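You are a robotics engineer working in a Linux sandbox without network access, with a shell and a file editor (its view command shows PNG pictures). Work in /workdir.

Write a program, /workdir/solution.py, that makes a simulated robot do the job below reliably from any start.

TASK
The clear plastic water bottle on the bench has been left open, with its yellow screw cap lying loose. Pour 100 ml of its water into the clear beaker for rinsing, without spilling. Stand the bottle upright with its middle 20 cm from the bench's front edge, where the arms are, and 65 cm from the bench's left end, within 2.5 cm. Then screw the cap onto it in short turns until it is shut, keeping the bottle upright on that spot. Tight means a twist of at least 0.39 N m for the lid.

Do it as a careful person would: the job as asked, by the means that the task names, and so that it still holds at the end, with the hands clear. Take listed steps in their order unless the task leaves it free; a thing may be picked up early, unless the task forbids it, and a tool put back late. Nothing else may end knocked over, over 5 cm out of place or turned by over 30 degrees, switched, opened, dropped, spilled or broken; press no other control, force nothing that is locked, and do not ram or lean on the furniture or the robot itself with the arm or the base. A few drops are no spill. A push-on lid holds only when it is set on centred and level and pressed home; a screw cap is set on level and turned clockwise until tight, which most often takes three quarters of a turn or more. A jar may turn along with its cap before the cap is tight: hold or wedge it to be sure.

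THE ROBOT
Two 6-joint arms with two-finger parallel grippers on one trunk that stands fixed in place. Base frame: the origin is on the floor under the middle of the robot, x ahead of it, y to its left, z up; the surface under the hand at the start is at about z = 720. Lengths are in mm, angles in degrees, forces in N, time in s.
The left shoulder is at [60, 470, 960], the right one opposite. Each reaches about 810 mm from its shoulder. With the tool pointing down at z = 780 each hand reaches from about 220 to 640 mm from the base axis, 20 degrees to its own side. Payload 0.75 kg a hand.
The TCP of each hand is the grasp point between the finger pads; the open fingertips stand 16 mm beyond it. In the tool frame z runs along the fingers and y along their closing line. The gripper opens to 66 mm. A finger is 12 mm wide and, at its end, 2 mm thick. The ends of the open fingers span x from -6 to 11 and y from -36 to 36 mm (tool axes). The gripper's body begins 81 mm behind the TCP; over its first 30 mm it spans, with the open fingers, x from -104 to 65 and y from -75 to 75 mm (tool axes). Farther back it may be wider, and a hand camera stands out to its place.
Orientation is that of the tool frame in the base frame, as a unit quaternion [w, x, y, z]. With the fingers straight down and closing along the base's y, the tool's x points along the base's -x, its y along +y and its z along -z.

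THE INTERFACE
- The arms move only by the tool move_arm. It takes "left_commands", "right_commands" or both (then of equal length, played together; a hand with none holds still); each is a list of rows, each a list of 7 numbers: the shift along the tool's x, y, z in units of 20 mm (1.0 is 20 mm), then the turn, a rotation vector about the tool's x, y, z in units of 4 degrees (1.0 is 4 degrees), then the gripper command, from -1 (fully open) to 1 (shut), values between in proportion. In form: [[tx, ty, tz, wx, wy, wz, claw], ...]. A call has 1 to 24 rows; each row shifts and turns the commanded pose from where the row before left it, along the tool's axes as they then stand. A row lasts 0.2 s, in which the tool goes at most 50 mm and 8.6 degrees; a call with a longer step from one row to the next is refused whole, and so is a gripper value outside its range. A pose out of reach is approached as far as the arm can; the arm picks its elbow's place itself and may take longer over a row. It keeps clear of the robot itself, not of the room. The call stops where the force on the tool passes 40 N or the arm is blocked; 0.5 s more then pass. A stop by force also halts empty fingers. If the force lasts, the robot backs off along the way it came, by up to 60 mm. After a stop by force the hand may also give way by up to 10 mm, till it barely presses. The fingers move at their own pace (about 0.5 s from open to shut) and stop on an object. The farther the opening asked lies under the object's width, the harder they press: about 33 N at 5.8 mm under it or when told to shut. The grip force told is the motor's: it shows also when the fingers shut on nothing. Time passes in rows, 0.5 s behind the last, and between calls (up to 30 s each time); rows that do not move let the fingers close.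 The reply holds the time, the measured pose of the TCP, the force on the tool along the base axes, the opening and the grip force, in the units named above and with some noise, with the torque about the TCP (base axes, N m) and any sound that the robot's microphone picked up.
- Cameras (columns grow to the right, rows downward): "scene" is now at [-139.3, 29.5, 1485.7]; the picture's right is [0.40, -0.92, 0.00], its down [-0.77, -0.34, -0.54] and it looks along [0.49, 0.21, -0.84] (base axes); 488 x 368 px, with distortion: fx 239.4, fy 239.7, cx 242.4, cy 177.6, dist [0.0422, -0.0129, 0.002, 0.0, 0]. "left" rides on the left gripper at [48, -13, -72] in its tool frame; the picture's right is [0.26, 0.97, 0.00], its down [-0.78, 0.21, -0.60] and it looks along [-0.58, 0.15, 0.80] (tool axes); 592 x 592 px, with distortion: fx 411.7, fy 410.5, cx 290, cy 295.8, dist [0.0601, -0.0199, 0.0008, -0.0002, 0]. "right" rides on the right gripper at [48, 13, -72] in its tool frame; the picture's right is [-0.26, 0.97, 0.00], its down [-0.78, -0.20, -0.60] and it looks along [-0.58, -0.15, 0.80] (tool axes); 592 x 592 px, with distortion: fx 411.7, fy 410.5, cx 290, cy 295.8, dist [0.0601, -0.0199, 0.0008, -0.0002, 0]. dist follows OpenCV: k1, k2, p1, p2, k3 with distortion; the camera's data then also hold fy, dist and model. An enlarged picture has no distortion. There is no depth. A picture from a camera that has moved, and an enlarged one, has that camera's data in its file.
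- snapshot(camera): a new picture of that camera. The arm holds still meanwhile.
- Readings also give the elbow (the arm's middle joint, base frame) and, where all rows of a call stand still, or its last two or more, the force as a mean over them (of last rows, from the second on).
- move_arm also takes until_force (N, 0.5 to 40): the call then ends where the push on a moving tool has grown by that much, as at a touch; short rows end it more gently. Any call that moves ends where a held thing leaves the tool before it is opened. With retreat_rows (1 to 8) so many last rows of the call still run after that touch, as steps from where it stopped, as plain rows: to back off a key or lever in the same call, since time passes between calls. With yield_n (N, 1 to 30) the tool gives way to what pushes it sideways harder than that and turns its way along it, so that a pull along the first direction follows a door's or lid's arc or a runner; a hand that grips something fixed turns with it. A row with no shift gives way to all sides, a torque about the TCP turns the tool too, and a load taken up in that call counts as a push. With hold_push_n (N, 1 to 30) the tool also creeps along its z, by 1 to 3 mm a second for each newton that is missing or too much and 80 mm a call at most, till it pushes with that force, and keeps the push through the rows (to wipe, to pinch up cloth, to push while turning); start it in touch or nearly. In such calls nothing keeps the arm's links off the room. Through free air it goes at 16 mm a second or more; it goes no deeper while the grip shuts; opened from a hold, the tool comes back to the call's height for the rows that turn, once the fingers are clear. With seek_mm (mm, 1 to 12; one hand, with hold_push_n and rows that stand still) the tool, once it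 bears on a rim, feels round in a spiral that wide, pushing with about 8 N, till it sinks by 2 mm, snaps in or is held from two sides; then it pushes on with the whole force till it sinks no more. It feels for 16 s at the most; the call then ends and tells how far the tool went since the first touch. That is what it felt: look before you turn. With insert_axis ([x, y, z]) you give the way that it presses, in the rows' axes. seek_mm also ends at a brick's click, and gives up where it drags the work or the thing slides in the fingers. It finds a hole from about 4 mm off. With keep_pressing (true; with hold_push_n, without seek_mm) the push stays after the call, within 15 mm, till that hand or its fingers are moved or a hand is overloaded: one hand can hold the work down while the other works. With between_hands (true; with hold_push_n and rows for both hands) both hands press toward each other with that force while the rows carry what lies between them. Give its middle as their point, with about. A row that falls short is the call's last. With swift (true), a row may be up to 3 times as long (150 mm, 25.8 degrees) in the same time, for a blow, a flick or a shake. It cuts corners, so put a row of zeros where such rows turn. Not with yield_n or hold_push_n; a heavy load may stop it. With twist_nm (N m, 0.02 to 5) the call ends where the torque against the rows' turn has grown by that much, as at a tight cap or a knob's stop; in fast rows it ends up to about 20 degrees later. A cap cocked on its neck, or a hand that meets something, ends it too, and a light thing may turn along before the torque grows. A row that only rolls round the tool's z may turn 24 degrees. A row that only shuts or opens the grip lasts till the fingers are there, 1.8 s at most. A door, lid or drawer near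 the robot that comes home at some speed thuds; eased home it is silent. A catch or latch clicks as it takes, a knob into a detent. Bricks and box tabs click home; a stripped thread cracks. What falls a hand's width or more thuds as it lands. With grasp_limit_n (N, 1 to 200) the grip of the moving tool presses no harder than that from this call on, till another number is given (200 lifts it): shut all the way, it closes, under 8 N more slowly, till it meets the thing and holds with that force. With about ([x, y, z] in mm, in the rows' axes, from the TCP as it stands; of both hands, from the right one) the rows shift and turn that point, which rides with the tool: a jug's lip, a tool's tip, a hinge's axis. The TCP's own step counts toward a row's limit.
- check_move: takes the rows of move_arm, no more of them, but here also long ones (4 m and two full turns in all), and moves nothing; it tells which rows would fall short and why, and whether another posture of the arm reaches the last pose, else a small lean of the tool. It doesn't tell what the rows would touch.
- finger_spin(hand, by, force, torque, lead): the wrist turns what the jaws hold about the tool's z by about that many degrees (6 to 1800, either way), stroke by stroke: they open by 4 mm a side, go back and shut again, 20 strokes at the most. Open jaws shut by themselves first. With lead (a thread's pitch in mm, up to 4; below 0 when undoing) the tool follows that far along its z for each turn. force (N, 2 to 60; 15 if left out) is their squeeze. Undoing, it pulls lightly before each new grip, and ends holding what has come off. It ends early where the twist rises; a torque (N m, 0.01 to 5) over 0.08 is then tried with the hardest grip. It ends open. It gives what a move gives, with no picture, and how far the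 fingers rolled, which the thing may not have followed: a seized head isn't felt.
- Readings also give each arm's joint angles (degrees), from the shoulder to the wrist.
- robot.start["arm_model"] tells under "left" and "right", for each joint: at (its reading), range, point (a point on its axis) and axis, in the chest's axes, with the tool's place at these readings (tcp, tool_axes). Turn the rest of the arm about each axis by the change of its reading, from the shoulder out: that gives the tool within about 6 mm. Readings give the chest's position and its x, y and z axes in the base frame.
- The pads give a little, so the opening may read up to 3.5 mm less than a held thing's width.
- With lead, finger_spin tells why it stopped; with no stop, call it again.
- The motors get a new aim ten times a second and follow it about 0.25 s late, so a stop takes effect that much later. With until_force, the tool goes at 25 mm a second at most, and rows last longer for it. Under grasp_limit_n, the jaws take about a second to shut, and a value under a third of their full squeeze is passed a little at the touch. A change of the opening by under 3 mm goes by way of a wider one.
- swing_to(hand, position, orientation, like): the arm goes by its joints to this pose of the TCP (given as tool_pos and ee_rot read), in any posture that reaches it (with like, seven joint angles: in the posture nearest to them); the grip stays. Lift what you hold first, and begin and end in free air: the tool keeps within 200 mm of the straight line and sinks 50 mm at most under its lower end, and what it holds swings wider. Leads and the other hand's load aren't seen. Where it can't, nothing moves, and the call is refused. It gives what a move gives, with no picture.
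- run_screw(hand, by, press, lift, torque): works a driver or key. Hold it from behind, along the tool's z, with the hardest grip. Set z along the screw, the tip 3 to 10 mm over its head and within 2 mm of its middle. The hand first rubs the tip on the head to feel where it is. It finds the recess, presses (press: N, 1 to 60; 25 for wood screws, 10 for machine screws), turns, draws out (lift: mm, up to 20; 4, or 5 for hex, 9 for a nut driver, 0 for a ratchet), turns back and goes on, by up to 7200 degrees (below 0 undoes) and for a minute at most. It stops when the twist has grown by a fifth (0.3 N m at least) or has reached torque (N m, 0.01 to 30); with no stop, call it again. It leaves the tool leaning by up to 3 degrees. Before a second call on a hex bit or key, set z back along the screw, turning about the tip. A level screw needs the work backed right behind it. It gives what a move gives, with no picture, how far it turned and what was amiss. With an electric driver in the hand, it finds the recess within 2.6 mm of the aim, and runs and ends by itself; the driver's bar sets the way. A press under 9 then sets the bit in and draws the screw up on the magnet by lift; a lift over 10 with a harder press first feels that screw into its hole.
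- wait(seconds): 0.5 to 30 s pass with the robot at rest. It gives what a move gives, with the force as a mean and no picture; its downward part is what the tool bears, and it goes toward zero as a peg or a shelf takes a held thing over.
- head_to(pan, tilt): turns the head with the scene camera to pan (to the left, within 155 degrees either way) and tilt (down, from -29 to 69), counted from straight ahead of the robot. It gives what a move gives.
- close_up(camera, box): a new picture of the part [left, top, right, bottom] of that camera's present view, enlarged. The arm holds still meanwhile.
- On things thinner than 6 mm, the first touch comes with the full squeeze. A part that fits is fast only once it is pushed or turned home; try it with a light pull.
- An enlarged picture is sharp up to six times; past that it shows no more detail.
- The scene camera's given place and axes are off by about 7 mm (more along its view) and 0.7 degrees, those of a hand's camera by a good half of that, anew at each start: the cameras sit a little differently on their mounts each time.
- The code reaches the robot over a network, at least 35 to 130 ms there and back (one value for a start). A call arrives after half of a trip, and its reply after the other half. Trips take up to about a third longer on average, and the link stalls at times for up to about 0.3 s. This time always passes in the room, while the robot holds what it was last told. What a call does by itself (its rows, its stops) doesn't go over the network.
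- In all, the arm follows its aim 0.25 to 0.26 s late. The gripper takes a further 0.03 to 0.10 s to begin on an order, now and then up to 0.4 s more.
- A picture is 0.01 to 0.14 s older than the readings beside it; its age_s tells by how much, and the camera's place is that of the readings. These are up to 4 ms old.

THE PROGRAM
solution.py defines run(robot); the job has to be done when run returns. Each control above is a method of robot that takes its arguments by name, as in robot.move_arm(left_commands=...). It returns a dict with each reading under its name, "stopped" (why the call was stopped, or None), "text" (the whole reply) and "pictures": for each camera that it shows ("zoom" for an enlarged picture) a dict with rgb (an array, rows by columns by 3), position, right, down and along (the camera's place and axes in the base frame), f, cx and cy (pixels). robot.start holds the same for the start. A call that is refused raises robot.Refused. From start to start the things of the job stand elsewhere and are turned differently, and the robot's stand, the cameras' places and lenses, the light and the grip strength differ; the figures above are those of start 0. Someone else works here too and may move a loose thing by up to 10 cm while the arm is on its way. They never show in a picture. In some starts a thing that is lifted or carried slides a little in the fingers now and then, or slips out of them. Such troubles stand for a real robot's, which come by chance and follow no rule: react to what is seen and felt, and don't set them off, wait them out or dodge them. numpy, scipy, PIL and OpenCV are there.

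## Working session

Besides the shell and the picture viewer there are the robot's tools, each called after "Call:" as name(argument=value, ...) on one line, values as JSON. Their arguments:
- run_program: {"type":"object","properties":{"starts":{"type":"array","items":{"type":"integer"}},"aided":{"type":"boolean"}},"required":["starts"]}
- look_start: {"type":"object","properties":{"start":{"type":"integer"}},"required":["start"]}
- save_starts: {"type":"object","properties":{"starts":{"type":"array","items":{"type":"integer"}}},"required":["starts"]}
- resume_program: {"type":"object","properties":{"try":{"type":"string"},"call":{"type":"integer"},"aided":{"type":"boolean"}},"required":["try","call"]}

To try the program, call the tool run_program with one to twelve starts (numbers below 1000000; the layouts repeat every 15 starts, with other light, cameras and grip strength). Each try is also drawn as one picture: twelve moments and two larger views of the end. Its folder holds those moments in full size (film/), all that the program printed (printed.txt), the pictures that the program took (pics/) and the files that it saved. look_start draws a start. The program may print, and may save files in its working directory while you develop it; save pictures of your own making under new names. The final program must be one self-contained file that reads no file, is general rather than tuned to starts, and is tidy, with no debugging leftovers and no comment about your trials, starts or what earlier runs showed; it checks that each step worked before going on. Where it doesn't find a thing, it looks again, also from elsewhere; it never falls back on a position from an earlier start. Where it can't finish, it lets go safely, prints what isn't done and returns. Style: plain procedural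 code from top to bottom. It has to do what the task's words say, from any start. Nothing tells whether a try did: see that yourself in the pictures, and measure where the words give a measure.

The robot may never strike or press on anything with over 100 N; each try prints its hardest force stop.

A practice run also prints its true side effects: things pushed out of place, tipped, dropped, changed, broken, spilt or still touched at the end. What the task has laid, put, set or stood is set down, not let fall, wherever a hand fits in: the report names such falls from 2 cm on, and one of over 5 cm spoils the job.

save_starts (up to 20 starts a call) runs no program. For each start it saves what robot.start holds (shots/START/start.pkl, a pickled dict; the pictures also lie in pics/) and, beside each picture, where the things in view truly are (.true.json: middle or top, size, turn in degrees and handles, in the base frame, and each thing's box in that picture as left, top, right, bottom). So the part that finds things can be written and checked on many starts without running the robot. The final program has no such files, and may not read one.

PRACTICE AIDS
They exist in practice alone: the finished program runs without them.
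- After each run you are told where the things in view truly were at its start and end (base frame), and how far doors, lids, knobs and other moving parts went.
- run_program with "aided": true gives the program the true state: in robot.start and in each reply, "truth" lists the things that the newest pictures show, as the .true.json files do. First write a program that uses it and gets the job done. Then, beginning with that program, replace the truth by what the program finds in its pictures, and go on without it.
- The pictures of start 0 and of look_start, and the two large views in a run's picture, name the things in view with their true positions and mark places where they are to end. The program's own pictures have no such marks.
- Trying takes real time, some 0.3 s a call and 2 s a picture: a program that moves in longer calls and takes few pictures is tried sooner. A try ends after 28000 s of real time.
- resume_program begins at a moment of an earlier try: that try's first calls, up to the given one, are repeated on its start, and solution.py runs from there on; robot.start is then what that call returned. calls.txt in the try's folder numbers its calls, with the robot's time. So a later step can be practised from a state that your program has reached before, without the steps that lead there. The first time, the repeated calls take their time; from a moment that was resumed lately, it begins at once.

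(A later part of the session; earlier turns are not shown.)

```bash
cd /workdir && sed -n 1,290p parts/p6*.py
```

```text
# ---------------------------------------------------------------- the bottle

def bottle_name():
    return 'shut bottle' if state['cap on'] else 'bottle'


def beaker_name():
    return 'filled beaker' if state['ml'] else 'beaker'


def watch(point, azimuth, away, elevation):
    """Bring the left camera to look at a point from about this azimuth."""
    fit, azimuth = best_yaw('left', lambda a: [watch_pose(point, a, away, elevation)], azimuth, 50)
    note('watch', fit, azimuth)
    p, R = watch_pose(point, azimuth, away, elevation)
    travel('left', motor_angles('left', at(p, max(p[2], 980)), R, POSTURE['left']))
    move('left', p, R)


def standing_ring(place):
    """The neck ring of the bottle that stands near this place, as the right camera sees it."""
    (ring, _), score = fit_pose(snapshot('right'), bottle_scores, (at(place, BENCH_Z + RING_HEIGHT), Z), np.diag([25, 25, 3, 0, 0, 0])[:3])
    note('standing', ring - at(place, BENCH_Z + RING_HEIGHT), score)
    check(score > 0.8, 'the bottle is no longer where it was')
    return ring


def grip_bottle(place, yaw):
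    """Bring the open right hand round the standing bottle, shut it and note how the bottle sits in it."""
    glide('right', *side_grip_poses(place, yaw, state['pitch'])[2], within=1.2, weights=(1, 1, 0.3))
    set_grip('right', SHUT)
    check(holds('right'), 'the bottle was missed')
    ease('right', -0.7)
    ring, (p, R) = standing_ring(place), tool('right')
    state['stand'], state['gripped'], state['held']['right'] = ring[:2], R.T @ (ring - p), (R.T @ (ring - p), R.T @ Z)
    note('bottle in hand', *state['held']['right'], opening('right'), state['reading']['right_gripper_force'])


def follow_bottle():
    """Note how the bottle sits in the right hand now."""
    check(holds('right'), 'the bottle slipped out of the hand')
    before = state['held']['right']
    bottle, score = fit_pose(in_hand(snapshot('right')), bottle_scores, before, np.diag([24, 0, 12, 0, 10, 0])[[0, 2, 4]])
    note('follow', bottle[0] - before[0], np.degrees(np.cross(before[1], bottle[1])[1]), score)
    check(score > 0.6, 'the bottle does not show in the hand')
    state['held']['right'] = bottle


def slid_far():
    return distance(state['held']['right'][0], state['gripped']) > 22


def take_bottle():
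    place = state['stand'] = find(bottle_name())
    state['pitch'] = max((0, 10, 20), key=lambda pitch: min(best_side_grip(spot, pitch)[0] for spot in (place, state['spot'])) - abs(pitch - 10) / 30)
    fit, yaw = best_side_grip(place, state['pitch'])
    note('side grip', fit, yaw, state['pitch'])
    check(fit > 0, 'the bottle is out of reach')
    (high, R), (before, _) = side_grip_poses(place, yaw, state['pitch'])[:2]
    swing('right', motor_angles('right', at(ASIDE, HIGH_Z), pointing(ASIDE_YAW, state['pitch']), POSTURE['right']))
    watch(at(place, BENCH_Z + RING_HEIGHT), yaw + 70, 420, 32)
    move('right', high, R)
    for z in (965, 915, 870):
        move('right', at(before, z), R)
        place = confirm(snapshot('left'), bottle_name(), place, 12)
    travel('left', PARKED)
    for back, within in ((STAND_OFF, 3), (30, 0.8)):
        p = at(place, BENCH_Z + GRIP_HEIGHT) - back * heading(yaw)
        move('right', p, R, step=15)
        settle('right', p, R, within, weights=(1, 1, 0.3))
        place, expected = standing_ring(place)[:2], place
        check(distance(place, expected) < 12, 'the bottle is no longer where it was')
    grip_bottle(place, yaw)
    tell('gripped')


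def lift_bottle():
    """Bring the held bottle upright and to the height at which it clears the beaker."""
    p, R = tool('right')
    yaw = bearing(R[:, 2])
    if bottle_tilt() > 65:
        move('right', at(p, POUR_Z + 10), pointing(yaw, POUR_PITCH, -60), step=10, turn=3)
    move('right', at(p, CARRY_Z), pointing(yaw, state['pitch']), step=10, turn=4)
    follow_bottle()


def hold_bottle():
    """See to it that the right hand has the bottle in the air, with a good grip."""
    if not holds('right'):
        take_bottle()
    lift_bottle()
    if slid_far():
        stand_bottle(state['stand'])
        lift_bottle()


def carry_aside():
    move('right', at(ASIDE, CARRY_Z), pointing(ASIDE_YAW, state['pitch']), step=20, turn=4)
    follow_bottle()


def set_down(place, yaw):
    """From a little above the bench, lower the bottle till it stands, and open the hand."""
    settle('right', *bottle_pose(place, 15, yaw), within=2)
    follow_bottle()
    for lift in (12, 9, 6, 3, 0, -2, -4):
        settle('right', *bottle_pose(place, lift, yaw), 1, 2)
    tell('down')
    set_grip('right', OPEN)


def stand_bottle(place):
    """Set the bottle down, let it find its own stand and hold it again."""
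    fit, yaw = best_side_grip(place, state['pitch'])
    note('stand', fit, yaw)
    check(fit > 0 and distance(place, state['beaker']) > BOTTLE_RADIUS + BEAKER_RADIUS + 3, 'the beaker is in the way of the bottle')
    p, R = bottle_pose(place, 0, yaw)
    move('right', at(p, CARRY_Z), R, step=20, turn=4)
    for _ in range(3):
        follow_bottle()
        move('right', *bottle_pose(place, 28, yaw), step=15)
        set_down(place, yaw)
        grip_bottle(standing_ring(place)[:2], yaw)
        tell('stood')
        if distance(state['stand'], place) < 7:
            return
    raise Trouble('the bottle does not come to stand on its place')


# ---------------------------------------------------------------- making room

def room_on_spot():
    return distance(state['beaker'], state['spot']) > BOTTLE_RADIUS + BEAKER_RADIUS + 12 and best_side_grip(state['spot'], state['pitch'])[0] > 0.1


def carry_beaker(to):
    """Pinch the beaker's wall with the left hand and set it down on another place."""
    yaw = outward(state['beaker'])

    def pose(place, lift):
        return at(place, BENCH_Z + BEAKER_HEIGHT - 10 + lift) + (BEAKER_BORE + 1) * heading(yaw + 90), pointing(yaw, CAP_PITCH)

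    state['grip']['left'] = NARROW
    travel('left', motor_angles('left', *pose(state['beaker'], 150), POSTURE['left']))
    move('left', *pose(state['beaker'], 60), step=20)
    place = confirm(snapshot('left'), beaker_name(), state['beaker'], 12)
    glide('left', *pose(place, 0), step=10, within=2)
    set_grip('left', SHUT)
    tell('pinched')
    glide('left', *pose(place, 20), within=3)
    glide('left', *pose(to, 20), step=10, within=3)
    tell('carried')
    glide('left', *pose(to, 0), step=4, within=2)
    set_grip('left', NARROW)
    tell('released')
    move('left', *pose(to, 60), step=10)
    withdraw_left()
    state['beaker'] = find(beaker_name())
    check(distance(state['beaker'], to) < 12, 'the beaker did not come along')


def shift_beaker(suits):
    """Move the beaker no farther than it takes for suits() to hold, and keep it clear of the cap."""
    place, cap = state['beaker'], find('cap')
    for shift in (by * heading(yaw)[:2] for by in range(10, 140, 10) for yaw in range(0, 360, 30)):
        state['beaker'] = place + shift
        fits = distance(place + shift, cap) > 80 and suits()
        state['beaker'] = place
        if fits:
            return carry_beaker(place + shift + 4 * unit(shift))
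    raise Trouble('there is no better place for the beaker')


# ---------------------------------------------------------------- pouring

# A dip yields this much for each degree more, and this share of what the dip before it gave.
ML_PER_DEGREE, CARRY_OVER, TIP_BACK = 10.0, 0.43, 7.0


def bottle_tilt():
    return np.degrees(np.arccos(np.clip((tool('right')[1] @ state['held']['right'][1])[2], -1, 1)))


def gauge(wide, centre):
    """Note the ml in the beaker once the water is calm, and make sure that the beaker is still in its place."""
    for _ in range(4):
        view = look_at('left', at(centre, BENCH_Z + 55), 80, wide)
        confirm(view, 'beaker rim', centre, 8)
        height, clearness = water_level(view, centre)
        note('level', height, clearness)
        if clearness > 0.35 or (clearness < 0.15 and not state['ml']):
            break
        call('wait', seconds=3)
    if clearness > 0.25:
        state['ml'] = np.pi * BEAKER_BORE ** 2 * max(height - BEAKER_FLOOR - MENISCUS, 0) / 1000
    check(clearness > 0.25 or not state['ml'], 'the water in the beaker does not show clearly')


def aim_bottle(yaw, roll):
    """Bring the lip to its place over the beaker; gives where the ring sits in the hand."""
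    lead = resting_lead('right')
    settle('right', *pour_pose(yaw, roll), within=2.5)
    ease('right', lead)
    return state['held']['right'][0]


def pour():
    """Tip the bottle over the beaker a little farther each time, and read the level in between."""
    state['beaker'] = find(beaker_name())
    hold_bottle()
    keep('taken')
    if best_pour()[0] < 0:
        state['beaker from'] = state['beaker']
        carry_aside()
        shift_beaker(lambda: best_pour()[0] > 0.2 and room_on_spot())
    fit, yaw = best_pour()
    note('pour yaw', fit, yaw)
    check(fit > 0, 'the beaker is out of reach')
    move('right', *pour_pose(yaw, 0), step=20, turn=4)
    watch(at(state['beaker'], BENCH_Z + 30), yaw + 100, 240, 40)
    wide = snapshot('left')
    state['beaker'] = confirm(wide, beaker_name(), state['beaker'], 15)
    view = look_at('left', at(state['beaker'], BENCH_Z + 55), 80, wide)
    rim, foot = (locate([view], part, state['beaker'], 4, 0.15)[0] for part in ('beaker rim', 'beaker foot'))
    centre = rim if state['ml'] else 0.8 * foot + 0.2 * rim
    note('rim, foot', rim, foot, state['beaker'])
    follow_bottle()
    roll, gave = 68.0, 0.0
    move('right', *pour_pose(yaw, roll), step=10, turn=3)
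    aimed = aim_bottle(yaw, roll)
    keep('tilted', yaw=yaw, wide=wide, rim=rim, foot=foot)
    gauge(wide, centre)
    while state['ml'] < WANTED_ML - 2:
        follow_bottle()
        check(not slid_far(), 'the bottle has slid far in the hand')
        if distance(state['held']['right'][0], aimed) > 5:
            roll, gave = roll - 3, 0.0
            aimed = aim_bottle(yaw, roll)
        before, missing = state['ml'], WANTED_ML - state['ml']
        ahead = np.clip((min(missing, 4 + 0.55 * missing) - CARRY_OVER * gave) / ML_PER_DEGREE, -0.6, 2.7)
        turn_joint('right', 6, -ahead - TIP_BACK, turn=1.5, rest=8)
        tilt, roll = bottle_tilt(), roll + ahead
        turn_joint('right', 6, TIP_BACK, turn=2, rest=18)
        gauge(wide, centre)
        gave = state['ml'] - before
        note('dip', ahead, roll, tilt, state['ml'], tool('right')[0] - pour_pose(yaw, roll)[0])
        check(tilt < 106, 'no more water comes')
    tell('poured')
    look_at('left', at(state['beaker'], BENCH_Z + 35), 50, wide)
    lift_bottle()
    withdraw_left()
    keep('poured')


# ---------------------------------------------------------------- the cap

LYING_Z, RIM_Z, SEATED_Z = BENCH_Z + CAP_HEIGHT / 2, BENCH_Z + BOTTLE_HEIGHT + CAP_HEIGHT / 2, BENCH_Z + BOTTLE_HEIGHT
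STROKE, LEAST_TURN = 36.0, 120.0


def follow_cap(view, freedoms=None):
    """Note how the cap sits in the left hand; unless told otherwise, it may have slid along its axis and tipped."""
    check(holds('left'), 'the cap slipped out of the hand')
    centre, up = state['held']['left']
    if freedoms is None:
        freedoms = np.array([[*5 * up, 0, 0, 0], [*np.cross(centre, np.radians(15) * Y), *15 * Y]])
    state['held']['left'], score = fit_pose(in_hand(view), cap_scores, (centre, up), freedoms)
    note('cap in hand', *state['held']['left'], score, opening('left'), state['reading']['left_gripper_force'])
    check(score > 0.8, 'the cap does not show in the hand')


def reach_for_cap(thing, place, z, yaw, within):
    """Bring the open left hand down round the cap, whose middle is at the height z; gives its exact place."""
    state['grip']['left'] = AJAR
    travel('left', motor_angles('left', *cap_pose(at(place, max(z + 64, 900)), yaw), POSTURE['left']))
    for above in (64, 24):
        move('left', *cap_pose(at(place, z + above), yaw), step=20)
        settle('left', *cap_pose(at(place, z + above), yaw), within=2)
        place = confirm(snapshot('left'), thing, place, 12)
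    note('glide', glide('left', *cap_pose(at(place, z), yaw), 4, within))
    return place


def take_cap():
    place = find('cap')
    state['held']['left'] = cap_grip()
    fit, yaw = best_yaw('left', lambda yaw: [cap_pose(at(place, z), yaw) for z in (LYING_Z, 850)], outward(place), 120)
    note('cap grip', fit, yaw)
    check(fit > 0, 'the cap is out of reach')
    place = reach_for_cap('lying cap', place, LYING_Z + 0.7, yaw, 1.0)
```

```bash
cd /workdir && sed -n 290,560p parts/p6*.py
```

```text
    place = reach_for_cap('lying cap', place, LYING_Z + 0.7, yaw, 1.0)
    set_grip('left', SHUT)
    p, R = tool('left')
    state['held']['left'], state['cap from'] = (R.T @ (at(place, LYING_Z) - p), R.T @ Z), (place, yaw)
    follow_cap(snapshot('left'), np.c_[4 * R[:2], np.zeros((2, 3))])
    tell('cap gripped')
    move('left', *cap_pose(at(place, 850), yaw), step=10)
    follow_cap(snapshot('left'))
    move('left', *cap_pose(at(state['spot'] + [-40, 180], 975), outward(state['spot']) + STROKE / 2), step=20)


def put_cap_back():
    if holds('left') and not state['cap on']:
        place, yaw = state['cap from']
        travel('left', motor_angles('left', *cap_pose(at(place, 985), yaw), POSTURE['left']))
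        move('left', *cap_pose(at(place, LYING_Z + 30), yaw), step=10)
        glide('left', *cap_pose(at(place, LYING_Z + 4), yaw), step=4, within=2)
        set_grip('left', AJAR)
        withdraw_left()


def cap_centre():
    p, R = tool('left')
    return p + R @ state['held']['left'][0]


def seat_cap():
    """Lower the cap level onto the neck; where it lands on the rim, feel for the neck."""
    yaw, neck = outward(state['stand']) + STROKE / 2, state['stand']
    move('left', *cap_pose(at(neck, 972), yaw), step=20)
    settle('left', *cap_pose(at(neck, 970), yaw), within=2)
    view = snapshot('left')
    follow_cap(view)
    neck = confirm(view, 'bottle', neck, 8)
    for z in (*np.arange(965, RIM_Z + 8, -5), *np.arange(RIM_Z + 7.5, SEATED_Z - 3, -2)):
        settle('left', *cap_pose(at(neck, z), yaw), 0.4, 1)
    note('lowered', cap_centre() - at(neck, 0))
    if cap_centre()[2] > (RIM_Z + SEATED_Z) / 2:
        call('move_arm', left_commands=[[0] * 6 + [SHUT]] * 3, hold_push_n=8, seek_mm=4, insert_axis=(-tool('left')[1][2]).tolist())
        note('seek', state['reading']['stopped'], cap_centre() - at(neck, 0))
        state['command']['left'] = read_pose('left')
    tell('seated')
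    check(holds('left') and cap_centre()[2] < (RIM_Z + SEATED_Z) / 2, 'the cap did not go onto the neck')
    state['cap on'], state['stand'] = True, neck


def stand_and_cap():
    """The cap is picked up first, since the standing bottle would be in the hand's way."""
    hold_bottle()
    carry_aside()
    state['beaker'] = find(beaker_name())
    put_cap_back()
    if 'beaker from' in state:
        carry_beaker(state.pop('beaker from'))
    if not room_on_spot():
        shift_beaker(room_on_spot)
    take_cap()
    keep('cap')
    stand_bottle(state['spot'])
    keep('stood')
    seat_cap()
    keep('seated')


def round_cap(centre, yaw):
    """Joint readings with the left fingers level on both sides of the cap; the sticky shoulder and elbow stay as they are."""
    q, free = inverse('left', *read_pose('left'), joints('left')), [0, 3, 4, 5]

    def misses(angles):
        q[free] = angles
        p, R = tool_at('left', q)
        return np.r_[(R.T @ (centre - p) - state['held']['left'][0])[:2], 100 * R[:, 1] @ Z, 100 * R[:, 1] @ heading(yaw)]

    q[free] = least_squares(misses, q[free]).x
    return q


def left_yaw():
    return bearing(tool('left')[1][:, 1]) - 90


def swivel(centre, start, end, **options):
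    """Lead the left hand round the cap's axis from one yaw to another; the joints keep their lag."""
    path = np.array([round_cap(centre, yaw) for yaw in np.linspace(start, end, int(abs(end - start) / 5) + 2)])
    return drive('left', path[1:] + commanded('left') - path[0], turn=7, **options)


def twist():
    """The torque with which the left hand turns the cap shut."""
    return -tool('left')[1][:, 2] @ state['reading']['left_wrist_torque']


def wind_up(centre):
    """Turn on in small steps against the cap's resistance; gives the greatest twist."""
    yaw, most = left_yaw(), 0.0
    for step in range(8):
        swivel(centre, yaw - 1.5 * step, yaw - 1.5 * (step + 1), rest=2)
        most = max(most, twist())
        note('wind', twist(), state['reading']['right_wrist_torque'][2], opening('left'))
        if most > TIGHT_NM + 2.5 * WRIST_FRICTION_NM or not holds('left'):
            break
    return most


def come_to_seated_cap(yaw):
    """Take the open left hand up, look at the cap and come down round it with the shoulder at ease."""
    centre, up = cap_grip()
    state['held']['left'] = centre + state['held']['left'][0] * Y, up
    set_grip('left', AJAR)
    p, R = tool('left')
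    move('left', at(p, max(p[2], SEATED_Z + 80)), R, step=10)
    travel('left', motor_angles('left', *cap_pose(at(state['stand'], SEATED_Z + 70), yaw), POSTURE['left']))
    swing('left', joints('left'))
    lead = resting_lead('left')
    reach_for_cap('seated cap', state['stand'], SEATED_Z - 2, yaw, 2.5)
    ease('left', lead + 0.2)


def grip_seated_cap(yaw):
    """Centre the left hand on the cap, on a bottle that stands straight, and shut it; gives the cap's middle."""
    if not -6 < cap_centre()[2] - SEATED_Z < 2.5:
        come_to_seated_cap(yaw)
    place = confirm(snapshot('left'), 'seated cap', state['stand'], 15)
    if distance(place, state['stand']) > 5:
        set_grip('right', OPEN)
        grip_bottle(standing_ring(state['stand'])[:2], bearing(tool('right')[1][:, 2]))
        place = state['stand'] = confirm(snapshot('left'), 'seated cap', state['stand'], 8)
    centre = at(place, SEATED_Z - 1)
    settle('left', *tool_at('left', round_cap(centre, yaw)), 1.2, 4, (1, 1, 0.3))
    note('cap in tool', tool('left')[1].T @ (centre - tool('left')[0]))
    set_grip('left', SHUT)
    check(holds('left') and holds('right'), 'the cap or the bottle is not held')
    return centre


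def loosen(start, end):
    """Turn a cocked cap back till it is free, so that it can drop level on the neck."""
    for _ in range(int(state['turned'] / STROKE) + 2):
        centre = grip_seated_cap(end)
        swivel(centre, end, start)
        set_grip('left', AJAR)
        note('loosen'); tell('')
        swivel(centre, left_yaw(), end)
    state['turned'] = 0.0


def tighten():
    """Screw the cap on in short strokes, while the right hand holds the bottle, till it resists twice running."""
    if not holds('right'):
        take_bottle()
    start, end = outward(state['stand']) + STROKE / 2, outward(state['stand']) - STROKE / 2
    come_to_seated_cap(start)
    resisted = 0
    for stroke in range(30):
        centre = grip_seated_cap(start)
        free = swivel(centre, start, end, twist_nm=0.45)
        note('stroke', stroke, free, left_yaw() - end, twist(), tool('left')[1].T @ (centre - tool('left')[0]), tool('right')[0]); tell('')
        resisted = resisted + 1 if (not free or twist() > 0.3) and wind_up(centre) > TIGHT_NM + WRIST_FRICTION_NM else 0
        state['turned'] += start - left_yaw()
        set_grip('left', AJAR)
        if resisted and state['turned'] < LEAST_TURN:
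            loosen(start, end)
            raise Trouble('the cap was cocked')
        if resisted == 2:
            tell('tight')
            keep('tight')
            return
        swivel(centre, left_yaw(), start)
    raise Trouble('the cap did not get tight')


# ---------------------------------------------------------------- the whole job

def withdraw_left():
    """Lift the left hand clear and park it; it keeps the cap only if that is off the bottle."""
    if state['cap on'] or not holds('left'):
        set_grip('left', min(state['grip']['left'], AJAR))
    p, R = tool('left')
    move('left', at(p, max(p[2], 985)), R, step=10)
    if not holds('left'):
        state['grip']['left'] = OPEN
    travel('left', PARKED)


def withdraw_right():
    """Open the right hand, back it away from the bottle and lift it clear."""
    set_grip('right', OPEN)
    p, R = tool('right')
    if R[2, 2] < -0.5:
        return travel('right', PARKED)
    if p[2] < HIGH_Z - 40:
        back = p - STAND_OFF * heading(bearing(R[:, 2])) * np.clip(1 - distance(p[:2], state['stand']) / STAND_OFF, 0, 1)
        glide('right', (p + back) / 2, R, within=1.5, weights=(1, 1, 0.3))
        move('right', back, R, step=10)
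        move('right', at(back, HIGH_Z), R)
    move('right', at(ASIDE, HIGH_Z), pointing(ASIDE_YAW, state['pitch']))


def make_room():
    """After a step has failed, take the hands out of the way."""
    withdraw_left()
    if not holds('right'):
        withdraw_right()
    elif not state['cap on']:
        lift_bottle()
        carry_aside()


def leave_bottle():
    """Let go of the shut bottle and see that it stands on its spot."""
    withdraw_left()
    for _ in range(3):
        withdraw_right()
        off = distance(find('shut bottle'), state['spot'])
        note('end', off)
        if off < 0.6 * SPOT_RADIUS:
            return
        hold_bottle()
        stand_bottle(state['spot'])
    raise Trouble('the bottle does not stay on its spot')


def put_bottle_back():
    if holds('right') and not state['cap on']:
        stand_bottle(state['stand'])


def attempt(step, tries=4):
    """Do a step; where it fails, make room and do it again."""
    for _ in range(tries):
        try:
            step()
            return True
        except Trouble as trouble:
            print(f'{step.__name__}: {trouble}')
            note('TROUBLE', trouble); tell('trouble')
            if step is not make_room:
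                attempt(make_room, 2)
    return False


def begin(robot):
    state.update({'robot': robot, 'reading': robot.start, 'grip': {hand: OPEN for hand in SIDE}, 'held': {},
                  'ml': 0.0, 'cap on': False, 'turned': 0.0,
                  'errors': {hand: np.zeros(12) for hand in SIDE}, 'mounts': {camera: np.zeros(6) for camera in (*SIDE, 'scene')}})
    state['command'] = {hand: read_pose(hand) for hand in SIDE}


def run(robot):
    begin(robot)
    job = [(survey, 'look round the bench'), (pour, 'pour the water'), (stand_and_cap, 'stand the bottle on its spot and set the cap on'),
           (tighten, 'screw the cap tight'), (leave_bottle, 'leave the bottle on its spot')]
    while job and attempt(job[0][0]):
        job.pop(0)
    if job:
        for step in (put_cap_back, withdraw_left, put_bottle_back, withdraw_right):
            attempt(step, 2)
        print('Not done:', '; '.join(words for _, words in job))
    else:
        print(f"Poured {state['ml']:.0f} ml; the bottle stands shut on its spot.")
    look_at('scene', at(state['spot'], 920), 30, state['wide'])
    tell('end')
```

```bash
cd /workdir && cat t62.py edgefit.py devlib.py t53.py t61.py; ls runs | tail -12; cat runs/024_start56/notes.txt | cut -c1-200 | head -150
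```

```text
from edgefit import *
import time
for name,kind,v,c,u,N,i in cap_views(sorted(glob.glob('runs/024_*')+glob.glob('runs/022_start34'))):
    w=hand(v); t=time.time(); (c1,u1),sc=fit_outline(w,CAP_OUTLINE,(c,u),[0,1,2,4]); t=time.time()-t
    out=[]
    for d,a in ((8,0),(-4,0),(0,12),(5,-12),(11,0)):
        (c2,u2),s2=fit_outline(w,CAP_OUTLINE,(c1+d*u1,rot(Y*a)@u1),[0,1,2,4]); out.append('%.1f/%.2f'%(distance(c1,c2),s2))
    ring=''
    if kind=='hover':
        p,R=v['tools']['left']; pl=locate([v],'bottle',p+R@c,12,0.3)[0]
        (g,_),s=fit_outline(v,RING_OUTLINE,(at(pl,919.5),Z),[0,1]); g2=fit2(v,at(pl,918.3),[(0,15.7,-90,90)])[0]
        ring='ring %s %.2f vs %s'%((g[:2]-pl).round(1),s,(g2[:2]-pl).round(1))
    print(name[-2:],'%-5s'%kind,c1.round(1),'%.1f'%np.degrees(np.arcsin(-u1[0])),'%.2f'%sc,*out,ring)
print(t)
from devlib import *
import re
def chroma(view):
    red,green,blue=cv2.split(cv2.GaussianBlur(balanced(view),(0,0),0.7))
    return np.minimum(red,1.3*green)-blue
def circle(view,centre,up,first,last,n=31):
    side=unit(np.cross(up,view['p']-centre)); front=np.cross(side,up); a=np.radians(np.linspace(first,last,n))[:,None]
    return np.cos(a)*front+np.sin(a)*side
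def edges(view,image,centre,up,rims,reach):
    """sight lines to the outline, rim by rim"""
    out=[]
    offs=np.arange(-reach,reach+.01,0.05)
    for h,r,a,b in rims:
        o=circle(view,centre+h*up,up,a,b)
        P=centre+h*up+(r+offs)[None,:,None]*o[:,None]
        prof=sample(view,image,P,outside=np.nan)
        g=np.nan_to_num(prof[:,:-10]-prof[:,10:]); k=g.argmax(1)
        pts=P[np.arange(len(P)),k+5]
        out.append((pts,g.max(1)))
    return out
def resid(view,E,centre,up,rims):
    res=[]
    for (pts,w),(h,r,a,b) in zip(E,rims):
        d=pts-view['p']; c=centre+h*up
        t=((c-view['p'])@up)/(d@up)
        res.append(np.linalg.norm(view['p']+t[:,None]*d-c,axis=1)-r)
    return np.concatenate(res)
def fit(view,centre,up,rims,tilt=True,reaches=(3,1.5,0.8),prior=20):
    image=chroma(view)
    for reach in reaches:
        E=edges(view,image,centre,up,rims,reach)
        side=unit(np.cross(up,view['p']-centre))
        def pose(x): return centre+x[:3], (rot(side*x[3]+np.cross(side,up)*x[4])@up if tilt else up)
        r=least_squares(lambda x:np.r_[resid(view,E,*pose(x),rims),x*[0.002,0.002,0.002,0.002,0.03]],np.zeros(5),loss='cauchy',f_scale=0.12)
        centre,up=pose(r.x)
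    return centre,up,r.fun[:-5],E
def hand(v):
    p,R=v['tools']['left']; return dict(v,p=R.T@(v['p']-p),R=R.T@v['R'])
nums=lambda s:[float(x) for x in re.findall(r'-?\d+\.?\d*',s)]
def cap_views(runs):
    for run in runs:
        name=os.path.basename(run); N=open(run+'/notes.txt').read().splitlines(); V=lvs(name,'left')
        for i,l in enumerate(N):
            if 'cap in hand' in l:
                h=nums(l); v=min(V.values(),key=lambda v:abs(v['t']-h[0]))
                kind='pick' if 'glide' in N[i-1] else 'hover' if 'confirm bottle' in N[i+1] else 'lift'
                yield name,kind,v,np.array(h[1:4]),unit(np.array(h[4:7])),N,i
def fit2(view,centre,rims,reaches=(2,1,0.6)):
    image=chroma(view)
    for reach in reaches:
        E=edges(view,image,centre,Z,rims,reach)
        r=least_squares(lambda x:resid(view,E,centre+[*x,0],Z,rims),np.zeros(2),loss='cauchy',f_scale=0.2)
        centre=centre+[*r.x,0]
    return centre,r.fun
import pickle,time,sys,glob,os,json
exec(''.join(open(f).read() for f in sorted(glob.glob('/workdir/parts/p*.py'))))
np.set_printoptions(precision=2,suppress=True,linewidth=190)
BENCH={0:(0,0),1:(100,50),2:(50,-50),3:(100,50),4:(50,0),5:(0,0),6:(50,50),7:(0,0),8:(100,0),9:(0,0),10:(100,0),11:(100,0),12:(50,0),13:(100,0),14:(0,0)}
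def truth(n):
    d={}
    for c in ['scene','left','right']:
        for o in json.load(open(f'/workdir/shots/{n%15}/pics/000_{c}.true.json'))['things']: d[o['name']]=np.array(o.get('centre',o.get('top')))
    return d['deionised water bottle'],d['lab beaker'],d['lid']
def show(ims,cols,path='/tmp/a.png'):
    ims=[np.dstack([i]*3) if i.ndim==2 else i for i in ims]; ims=[np.clip(i,0,255).astype(np.uint8) for i in ims]
    H=max(i.shape[0] for i in ims); W=max(i.shape[1] for i in ims)
    ims=[cv2.copyMakeBorder(i,0,H-i.shape[0],0,W-i.shape[1],0) for i in ims]
    while len(ims)%cols: ims.append(ims[0]*0)
    cv2.imwrite(path,np.vstack([np.hstack(ims[r:r+cols]) for r in range(0,len(ims),cols)])[:,:,::-1])
def rect(view,c,z,half,step):
    g=np.arange(-half,half+step/2,step); P=np.stack(np.broadcast_arrays(c[0]-g[:,None],c[1]-g[None],z),-1)
    return cv2.remap(view['rgb'],project(view,P).astype(np.float32),None,cv2.INTER_CUBIC)
def load_state(path):
    d=pickle.load(open(path,'rb')); state.update(d['state']); return d
def pic(path,camera):
    j=json.load(open(path[:-4]+'.json')); j['rgb']=cv2.imread(path)[:,:,::-1]; return view_of(camera,j)
def lv(path):
    v=pickle.load(open(path,'rb')); v['rgb']=cv2.imdecode(v['rgb'],1); return v
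def lvs(run,cam=''):
    return {int(os.path.basename(f)[:3]):lv(f) for f in sorted(glob.glob(f'/workdir/runs/{run}*/views/*{cam}.pkl'))}
def logs(run):
    out=[]; f=open(glob.glob(f'/workdir/runs/{run}*/log.pkl')[0],'rb')
    while True:
        try: out.append(pickle.load(f))
        except EOFError: return out
def note(*a): print(*a)
def tell(*a): pass
def keep(*a,**k): pass
def jac(hand,q):
    p,R=forward(hand,q); J=np.zeros((6,6))
    for i in range(6):
        p1,R1=forward(hand,q+1e-3*np.eye(6)[i]); J[:3,i]=(p1-p)/1000/np.radians(1e-3); J[3:,i]=rotvec(R1@R.T)/1e-3
    return J
def scatter(sets,title='',W=260,H=260,line=False):
    im=np.full((H,W,3),255,np.uint8); A=np.vstack(sets); lo,hi=A.min(0),A.max(0); f=lambda p:(int(10+(p[0]-lo[0])/(hi[0]-lo[0]+1e-9)*(W-20)),int(H-10-(p[1]-lo[1])/(hi[1]-lo[1]+1e-9)*(H-40)))
    cv2.line(im,f((lo[0],0)),f((hi[0],0)),(200,200,200)); cv2.line(im,f((0,lo[1])),f((0,hi[1])),(200,200,200))
    for S,c in zip(sets,[(220,0,0),(0,150,0),(0,0,220),(200,120,0),(150,0,150),(0,150,150)]*9):
        for i,p in enumerate(S):
            cv2.circle(im,f(p),1,c,-1)
            if line and i: cv2.line(im,f(S[i-1]),f(p),c)
    cv2.putText(im,'%s x%.1f..%.1f y%.1f..%.1f'%(title,lo[0],hi[0],lo[1],hi[1]),(2,12),0,0.4,(0,0,0)); return im
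from devlib import *
import re
for run in sorted(glob.glob('runs/022_*')+glob.glob('runs/024_*')):
    name=os.path.basename(run)
    N=open(run+'/notes.txt').read().splitlines()
    if not os.path.exists(run+'/survey.pkl'): continue
    load_state(run+'/survey.pkl'); L=logs(name); V=lvs(name,'left')
    for i,l in enumerate(N):
        if ' lowered ' in l:
            t1=float(l.split()[0]); t0=float(N[i-1].split()[0])
            nums=lambda s:[float(x) for x in re.findall(r'-?\d+\.?\d*',s)]
            h=nums(N[i-2]); held=np.array(h[1:4]); up=np.array(h[4:7]); low=np.array(nums(l)[1:4])
            P=[]
            for e in L:
                if t0-0.05<e['reading']['t']<t1+0.05:
                    state['reading']=e['reading']; p,R=tool('left'); P.append(p+R@held)
            P=np.array(P); neck=P[-1]-low; P[:,:2]-=neck[:2]
            a=outward(neck[:2]); Q=P@rot(Z*a)
            print(name[-2:],'OK ' if low[2]<936.5 else 'BAD','sc %.2f'%h[7],' '.join('%.0f:%.1f,%.1f'%(q[2],q[0],q[1]) for q in Q[3:]))
            print('      ',[x for x in N[i:i+5] if 'T seated' in x][0][18:].replace('beaker','').strip(), N[0])
from devlib import *
run,hand,t0,t1=sys.argv[1],sys.argv[2],float(sys.argv[3]),float(sys.argv[4])
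L=logs(run); load_state(glob.glob('runs/%s*/survey.pkl'%(sys.argv[5] if len(sys.argv)>5 else run))[0])
for l,n in zip(L,L[1:]):
    r=l['reading']; state['reading']=r
    if t0<r['t']<t1:
        p,R=tool(hand); q=joints(hand); qc=inverse(hand,*n['cmd'][hand],q)
        tips=min((p+R@np.array([x,0,16]))[2] for x in (-6,11))
        print(l['n'],'%.1f'%r['t'],'S' if r['stopped'] else ' ',p.round(1),'tip %.1f'%tips,'F',np.round(r[hand+'_force']).astype(int),'lead',(qc-q).round(1),'q',q.round().astype(int),r[hand+'_gripper_width'])
022_start41
022_start43
022_start46
023_start38
024_start32
024_start35
024_start47
024_start49
024_start53
024_start55
024_start56
024_start58
  88.2 survey [454.75  19.68] 2.66
KEPT survey call 71
  88.2 find beaker [591.  -23.5] 0.78
  88.2 find bottle [364.5 -52.5] 0.80
  88.2 side grip 1.00 75 10
 123.0 watch 1.00 145
 131.4 confirm bottle [-1.8  2.1] 0.75
 133.8 confirm bottle [ 0.3 -0.3] 0.74
 136.5 confirm bottle [-0.3  0. ] 0.76
 143.4 standing [-0.25 -5.97 -2.62] 2.06
 148.1 standing [ 0.53  1.03 -2.28] 2.11
 157.5 standing [3.12 5.47 2.75] 1.28
 157.5 bottle in hand [-96.78  -0.16 -11.83] [-0.98  0.   -0.17] 59.20 32.20
  T gripped 157.5 bottle 361,-57,827 t1 y10; beaker 586,-31,767 t0 y166; lid 390,100,726 t0 y-90;
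 162.7 TROUBLE the bottle slipped out of the hand
  T trouble 162.7 bottle 359,-53,924 t2 y3; beaker 586,-31,767 t0 y166; lid 390,100,726 t0 y-90;
 167.8 SOUND heard: thud
 178.6 find beaker [591.  -23.5] 0.78
 178.6 find bottle [363.  -49.5] 0.78
 178.6 side grip 1.00 75 10
 181.1 watch 1.00 145
 189.5 confirm bottle [-1.5  0.9] 0.73
 192.1 confirm bottle [-0.3  0.3] 0.76
 194.6 confirm bottle [0.3 0.3] 0.77
 201.6 standing [-0.78 -5.97 -2.4 ] 2.05
 213.7 standing [ 0.25  0.78 -2.25] 2.13
 223.8 standing [ 1.03  2.34 -1.78] 1.27
 223.8 bottle in hand [-92.04  -0.39 -14.98] [-0.98  0.   -0.18] 58.40 33.00
  T gripped 223.8 bottle 358,-54,827 t0 y3; beaker 586,-31,767 t0 y166; lid 390,100,726 t0 y-90;
 230.0 follow [ 0.23  0.   -0.62] 0.01 1.22
KEPT taken call 176
 230.0 pour yaw 0.88 10
 234.8 watch 1.00 130
 241.2 confirm beaker [-2.7  0.6] 0.81
 241.2 rim, foot [588.45 -23.35] [587.85 -21.7 ] [588.3 -22.9]
 243.9 follow [-1.34  0.   -2.66] -3.55 1.16
 253.8 nod right -3.28 -0.88
KEPT tilted call 192
 258.0 confirm beaker rim [ 0.9 -1.5] 0.58
 258.0 level 64.10 0.11
 259.6 follow [ 0.92  0.   -1.46] -0.51 1.39
 269.2 confirm beaker rim [ 0.6 -1.8] 0.58
 269.2 level 63.70 0.11
 269.2 dip 2.70 70.70 74.59 0.00 [ 0.96 -0.85  3.67]
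 270.8 follow [-0.55  0.    0.31] 0.11 1.41
 280.4 confirm beaker rim [ 0.6 -1.5] 0.57
 280.4 level 63.10 0.10
 280.4 dip 2.70 73.40 77.05 0.00 [1.54 0.51 4.69]
 282.1 follow [ 0.54  0.   -0.16] -0.10 1.41
 291.6 confirm beaker rim [ 0.6 -1.8] 0.56
 291.6 level 63.80 0.11
 291.6 dip 2.70 76.10 79.37 0.00 [ 0.94 -1.05  4.45]
 293.3 follow [-0.04  0.    0.06] 0.11 1.41
 302.8 confirm beaker rim [ 0.3 -1.8] 0.57
 302.8 level 64.90 0.09
 302.8 dip 2.70 78.80 82.18 0.00 [ 1.02 -1.21  4.83]
 304.4 follow [0.24 0.   0.25] 0.00 1.41
 314.1 confirm beaker rim [ 0.6 -1.8] 0.56
 314.1 level 64.50 0.08
 314.1 dip 2.70 81.50 84.51 0.00 [ 1.67 -0.55  5.73]
 315.7 follow [-0.21  0.   -0.26] -0.09 1.40
 325.3 confirm beaker rim [ 0.9 -2.1] 0.55
 325.3 level 63.70 0.10
 325.3 dip 2.70 84.20 87.40 0.00 [ 1.47 -1.05  5.93]
 326.9 follow [-0.51  0.   -0.12] -0.00 1.41
 336.4 confirm beaker rim [ 0.6 -1.8] 0.55
 336.4 level 6.80 0.67
 336.4 dip 2.70 86.90 89.76 11.35 [ 1.37 -0.3   6.42]
 338.2 follow [0.61 0.   0.26] 0.01 1.41
 347.8 confirm beaker rim [ 0.6 -1.8] 0.55
 347.8 level 17.20 0.68
 347.8 dip 2.70 89.60 92.31 46.07 [ 2.02 -0.87  6.48]
 349.5 follow [ 0.2   0.   -0.18] 0.11 1.36
 358.8 confirm beaker rim [ 0.9 -2.7] 0.53
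 358.8 level 28.20 0.57
 358.8 dip 1.87 91.47 94.51 82.80 [ 1.76 -0.55  6.94]
 360.5 follow [-0.44  0.    0.04] -0.21 1.36
 369.6 confirm beaker rim [ 0.9 -2.4] 0.53
 369.6 level 30.70 0.60
 369.6 dip -0.23 91.24 93.85 91.15 [ 1.62 -0.71  7.  ]
 371.2 follow [ 0.21  0.   -0.33] 0.10 1.38
 380.7 confirm beaker rim [ 0.9 -2.4] 0.52
 380.7 level 33.70 0.66
 380.7 dip 0.53 91.77 94.80 101.16 [ 1.31 -0.41  7.23]
  T poured 380.7 bottle 634,-137,871 t89 y21; beaker 586,-31,767 t0 y166; lid 390,100,726 t0 y-90;
 389.1 follow [ 2.19  0.   -2.66] -2.39 1.35
KEPT poured call 257
 400.3 follow [-0.05  0.    0.43] 0.11 1.30
 405.6 follow [-0.2   0.   -0.19] -0.11 1.20
 405.6 find filled beaker [591.  -22.5] 0.47
 405.6 find cap [393.5 107. ] 0.98
 405.6 cap grip 1.00 -82.43
 414.8 confirm lying cap [-0.6  1.5] 1.20
 419.1 confirm lying cap [ 0.  -0.6] 1.21
 431.2 glide [-0.   -0.04  0.55]
 433.7 cap in hand [ 0.35 -0.61 12.25] [-0.38 -0.   -0.93] 1.57 30.30 33.10
  T cap gripped 433.7 bottle 426,-263,987 t3 y-34; beaker 586,-31,767 t0 y166; lid 390,99,727 t1 y-91;
 438.5 cap in hand [ 0.28 -0.61 12.06] [-0.41 -0.   -0.91] 1.67 30.30 33.00
KEPT cap call 299
 441.2 stand 0.80 55
 445.8 follow [ 0.27  0.   -0.11] 0.01 1.30
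 452.2 follow [ 7.82  0.   -0.75] -1.46 1.32
  T down 464.9 bottle 451,13,827 t1 y-20; beaker 586,-31,767 t0 y166; lid 416,194,968 t2 y-39;
 467.5 standing [-3.12 -3.38 -1.47] 1.43
 473.8 standing [-0.53  1.03 -1.82] 1.25
 473.8 bottle in hand [-91.83   0.75 -16.24] [-0.98  0.   -0.18] 58.30 32.60
  T stood 473.8 bottle 449,13,826 t0 y-20; beaker 586,-31,767 t0 y166; lid 416,194,970 t2 y-39;
KEPT stood call 332
 479.5 cap in hand [ 0.07 -0.61 11.63] [-0.41 -0.   -0.91] 1.61 30.30 32.60
 479.5 confirm bottle [0. 3.] 0.78
 490.9 lowered [ -0.42  -0.75 933.91]
  T seated 490.9 bottle 450,12,827 t0 y-20; beaker 586,-31,767 t0 y166; lid 450,12,933 t0 y-40;
KEPT seated call 350
 500.0 nod left -2.80 -0.10
 506.0 confirm seated cap [ 0.3 -0.9] 0.98
 512.3 confirm seated cap [0.3 0.3] 0.95
 519.5 glide [-0.36  0.7  -1.16]
 521.4 confirm seated cap [ 0.9 -0.9] 0.81
 521.4 cap in tool [ 3.14 -0.06 11.49]
 525.7 stroke 0 True 0.51 0.10 [ 2.95 -0.43 11.21] [451.68  15.92 824.16]
  T  525.7 bottle 449,12,827 t0 y-20; beaker 586,-31,767 t0 y166; lid 449,12,933 t0 y-74;
 531.0 confirm seated cap [ 0.9 -0.6] 0.93
 532.2 cap in tool [ 1.84 -0.86 10.73]
 536.0 stroke 1 True 0.51 -0.06 [ 2.55 -0.88 10.48] [452.31  15.48 824.13]
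  T  536.0 bottle 450,12,827 t0 y-20; beaker 586,-31,767 t0 y166; lid 450,12,932 t0 y-111;
 541.1 confirm seated cap [ 0.9 -0.9] 0.98
 542.3 cap in tool [ 2.96 -1.29 10.98]
 546.1 stroke 2 True 0.11 -0.05 [ 1.55 -0.38 10.94] [451.74  16.09 824.22]
  T  546.1 bottle 450,13,827 t0 y-20; beaker 586,-31,767 t0 y166; lid 450,12,932 t0 y-146;
 551.2 confirm seated cap [ 0.  -0.3] 1.01
 553.3 cap in tool [ 1.61  0.29 11.74]
 557.1 stroke 3 True 0.49 -0.05 [ 0.55 -0.87 11.87] [451.64  16.62 824.24]
  T  557.1 bottle 449,13,827 t0 y-20; beaker 586,-31,767 t0 y166; lid 449,13,931 t0 y178;
 562.3 confirm seated cap [-0.9  0.3] 1.02
 563.6 cap in tool [ 2.43 -1.71 12.  ]
 567.5 stroke 4 True 0.55 0.03 [ 2.57 -2.36 11.72] [452.41  15.69 824.41]
  T  567.5 bottle 450,12,827 t0 y-20; beaker 586,-31,767 t0 y166; lid 450,12,931 t0 y142;
 572.6 confirm seated cap [-0.3 -0.3] 1.03
 572.6 cap in tool [ 2.27 -1.13 12.57]
 577.0 stroke 5 True 0.13 -0.00 [ 1.79 -1.83 12.37] [452.7   15.48 824.53]
  T  577.0 bottle 450,12,827 t0 y-20; beaker 586,-31,767 t0 y166; lid 450,12,931 t0 y106;
 582.1 confirm seated cap [-0.9 -0.6] 1.03
 583.4 cap in tool [ 2.72 -0.79 13.2 ]
 587.3 stroke 6 True 1.31 0.25 [ 2.32 -1.98 13.02] [452.69  15.48 824.63]
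  T  587.3 bottle 451,12,827 t1 y-20; beaker 586,-31,767 t0 y166; lid 450,11,930 t1 y71;
 592.4 confirm seated cap [-1.5 -0.6] 0.97
 592.4 cap in tool [ 2.25 -0.82 12.49]
 596.1 STOPPED move_arm stopped in row 4 (left hand): the torque grew by the amount asked; the commanded pose is now the measured one
 596.1 stroke 7 False 25.42 -0.17 [ 2.64 -1.52 12.39] [452.42  15.68 824.49]
  T  596.1 bottle 450,12,827 t1 y-20; beaker 586,-31,767 t0 y166; lid 451,11,930 t1 y61;
```

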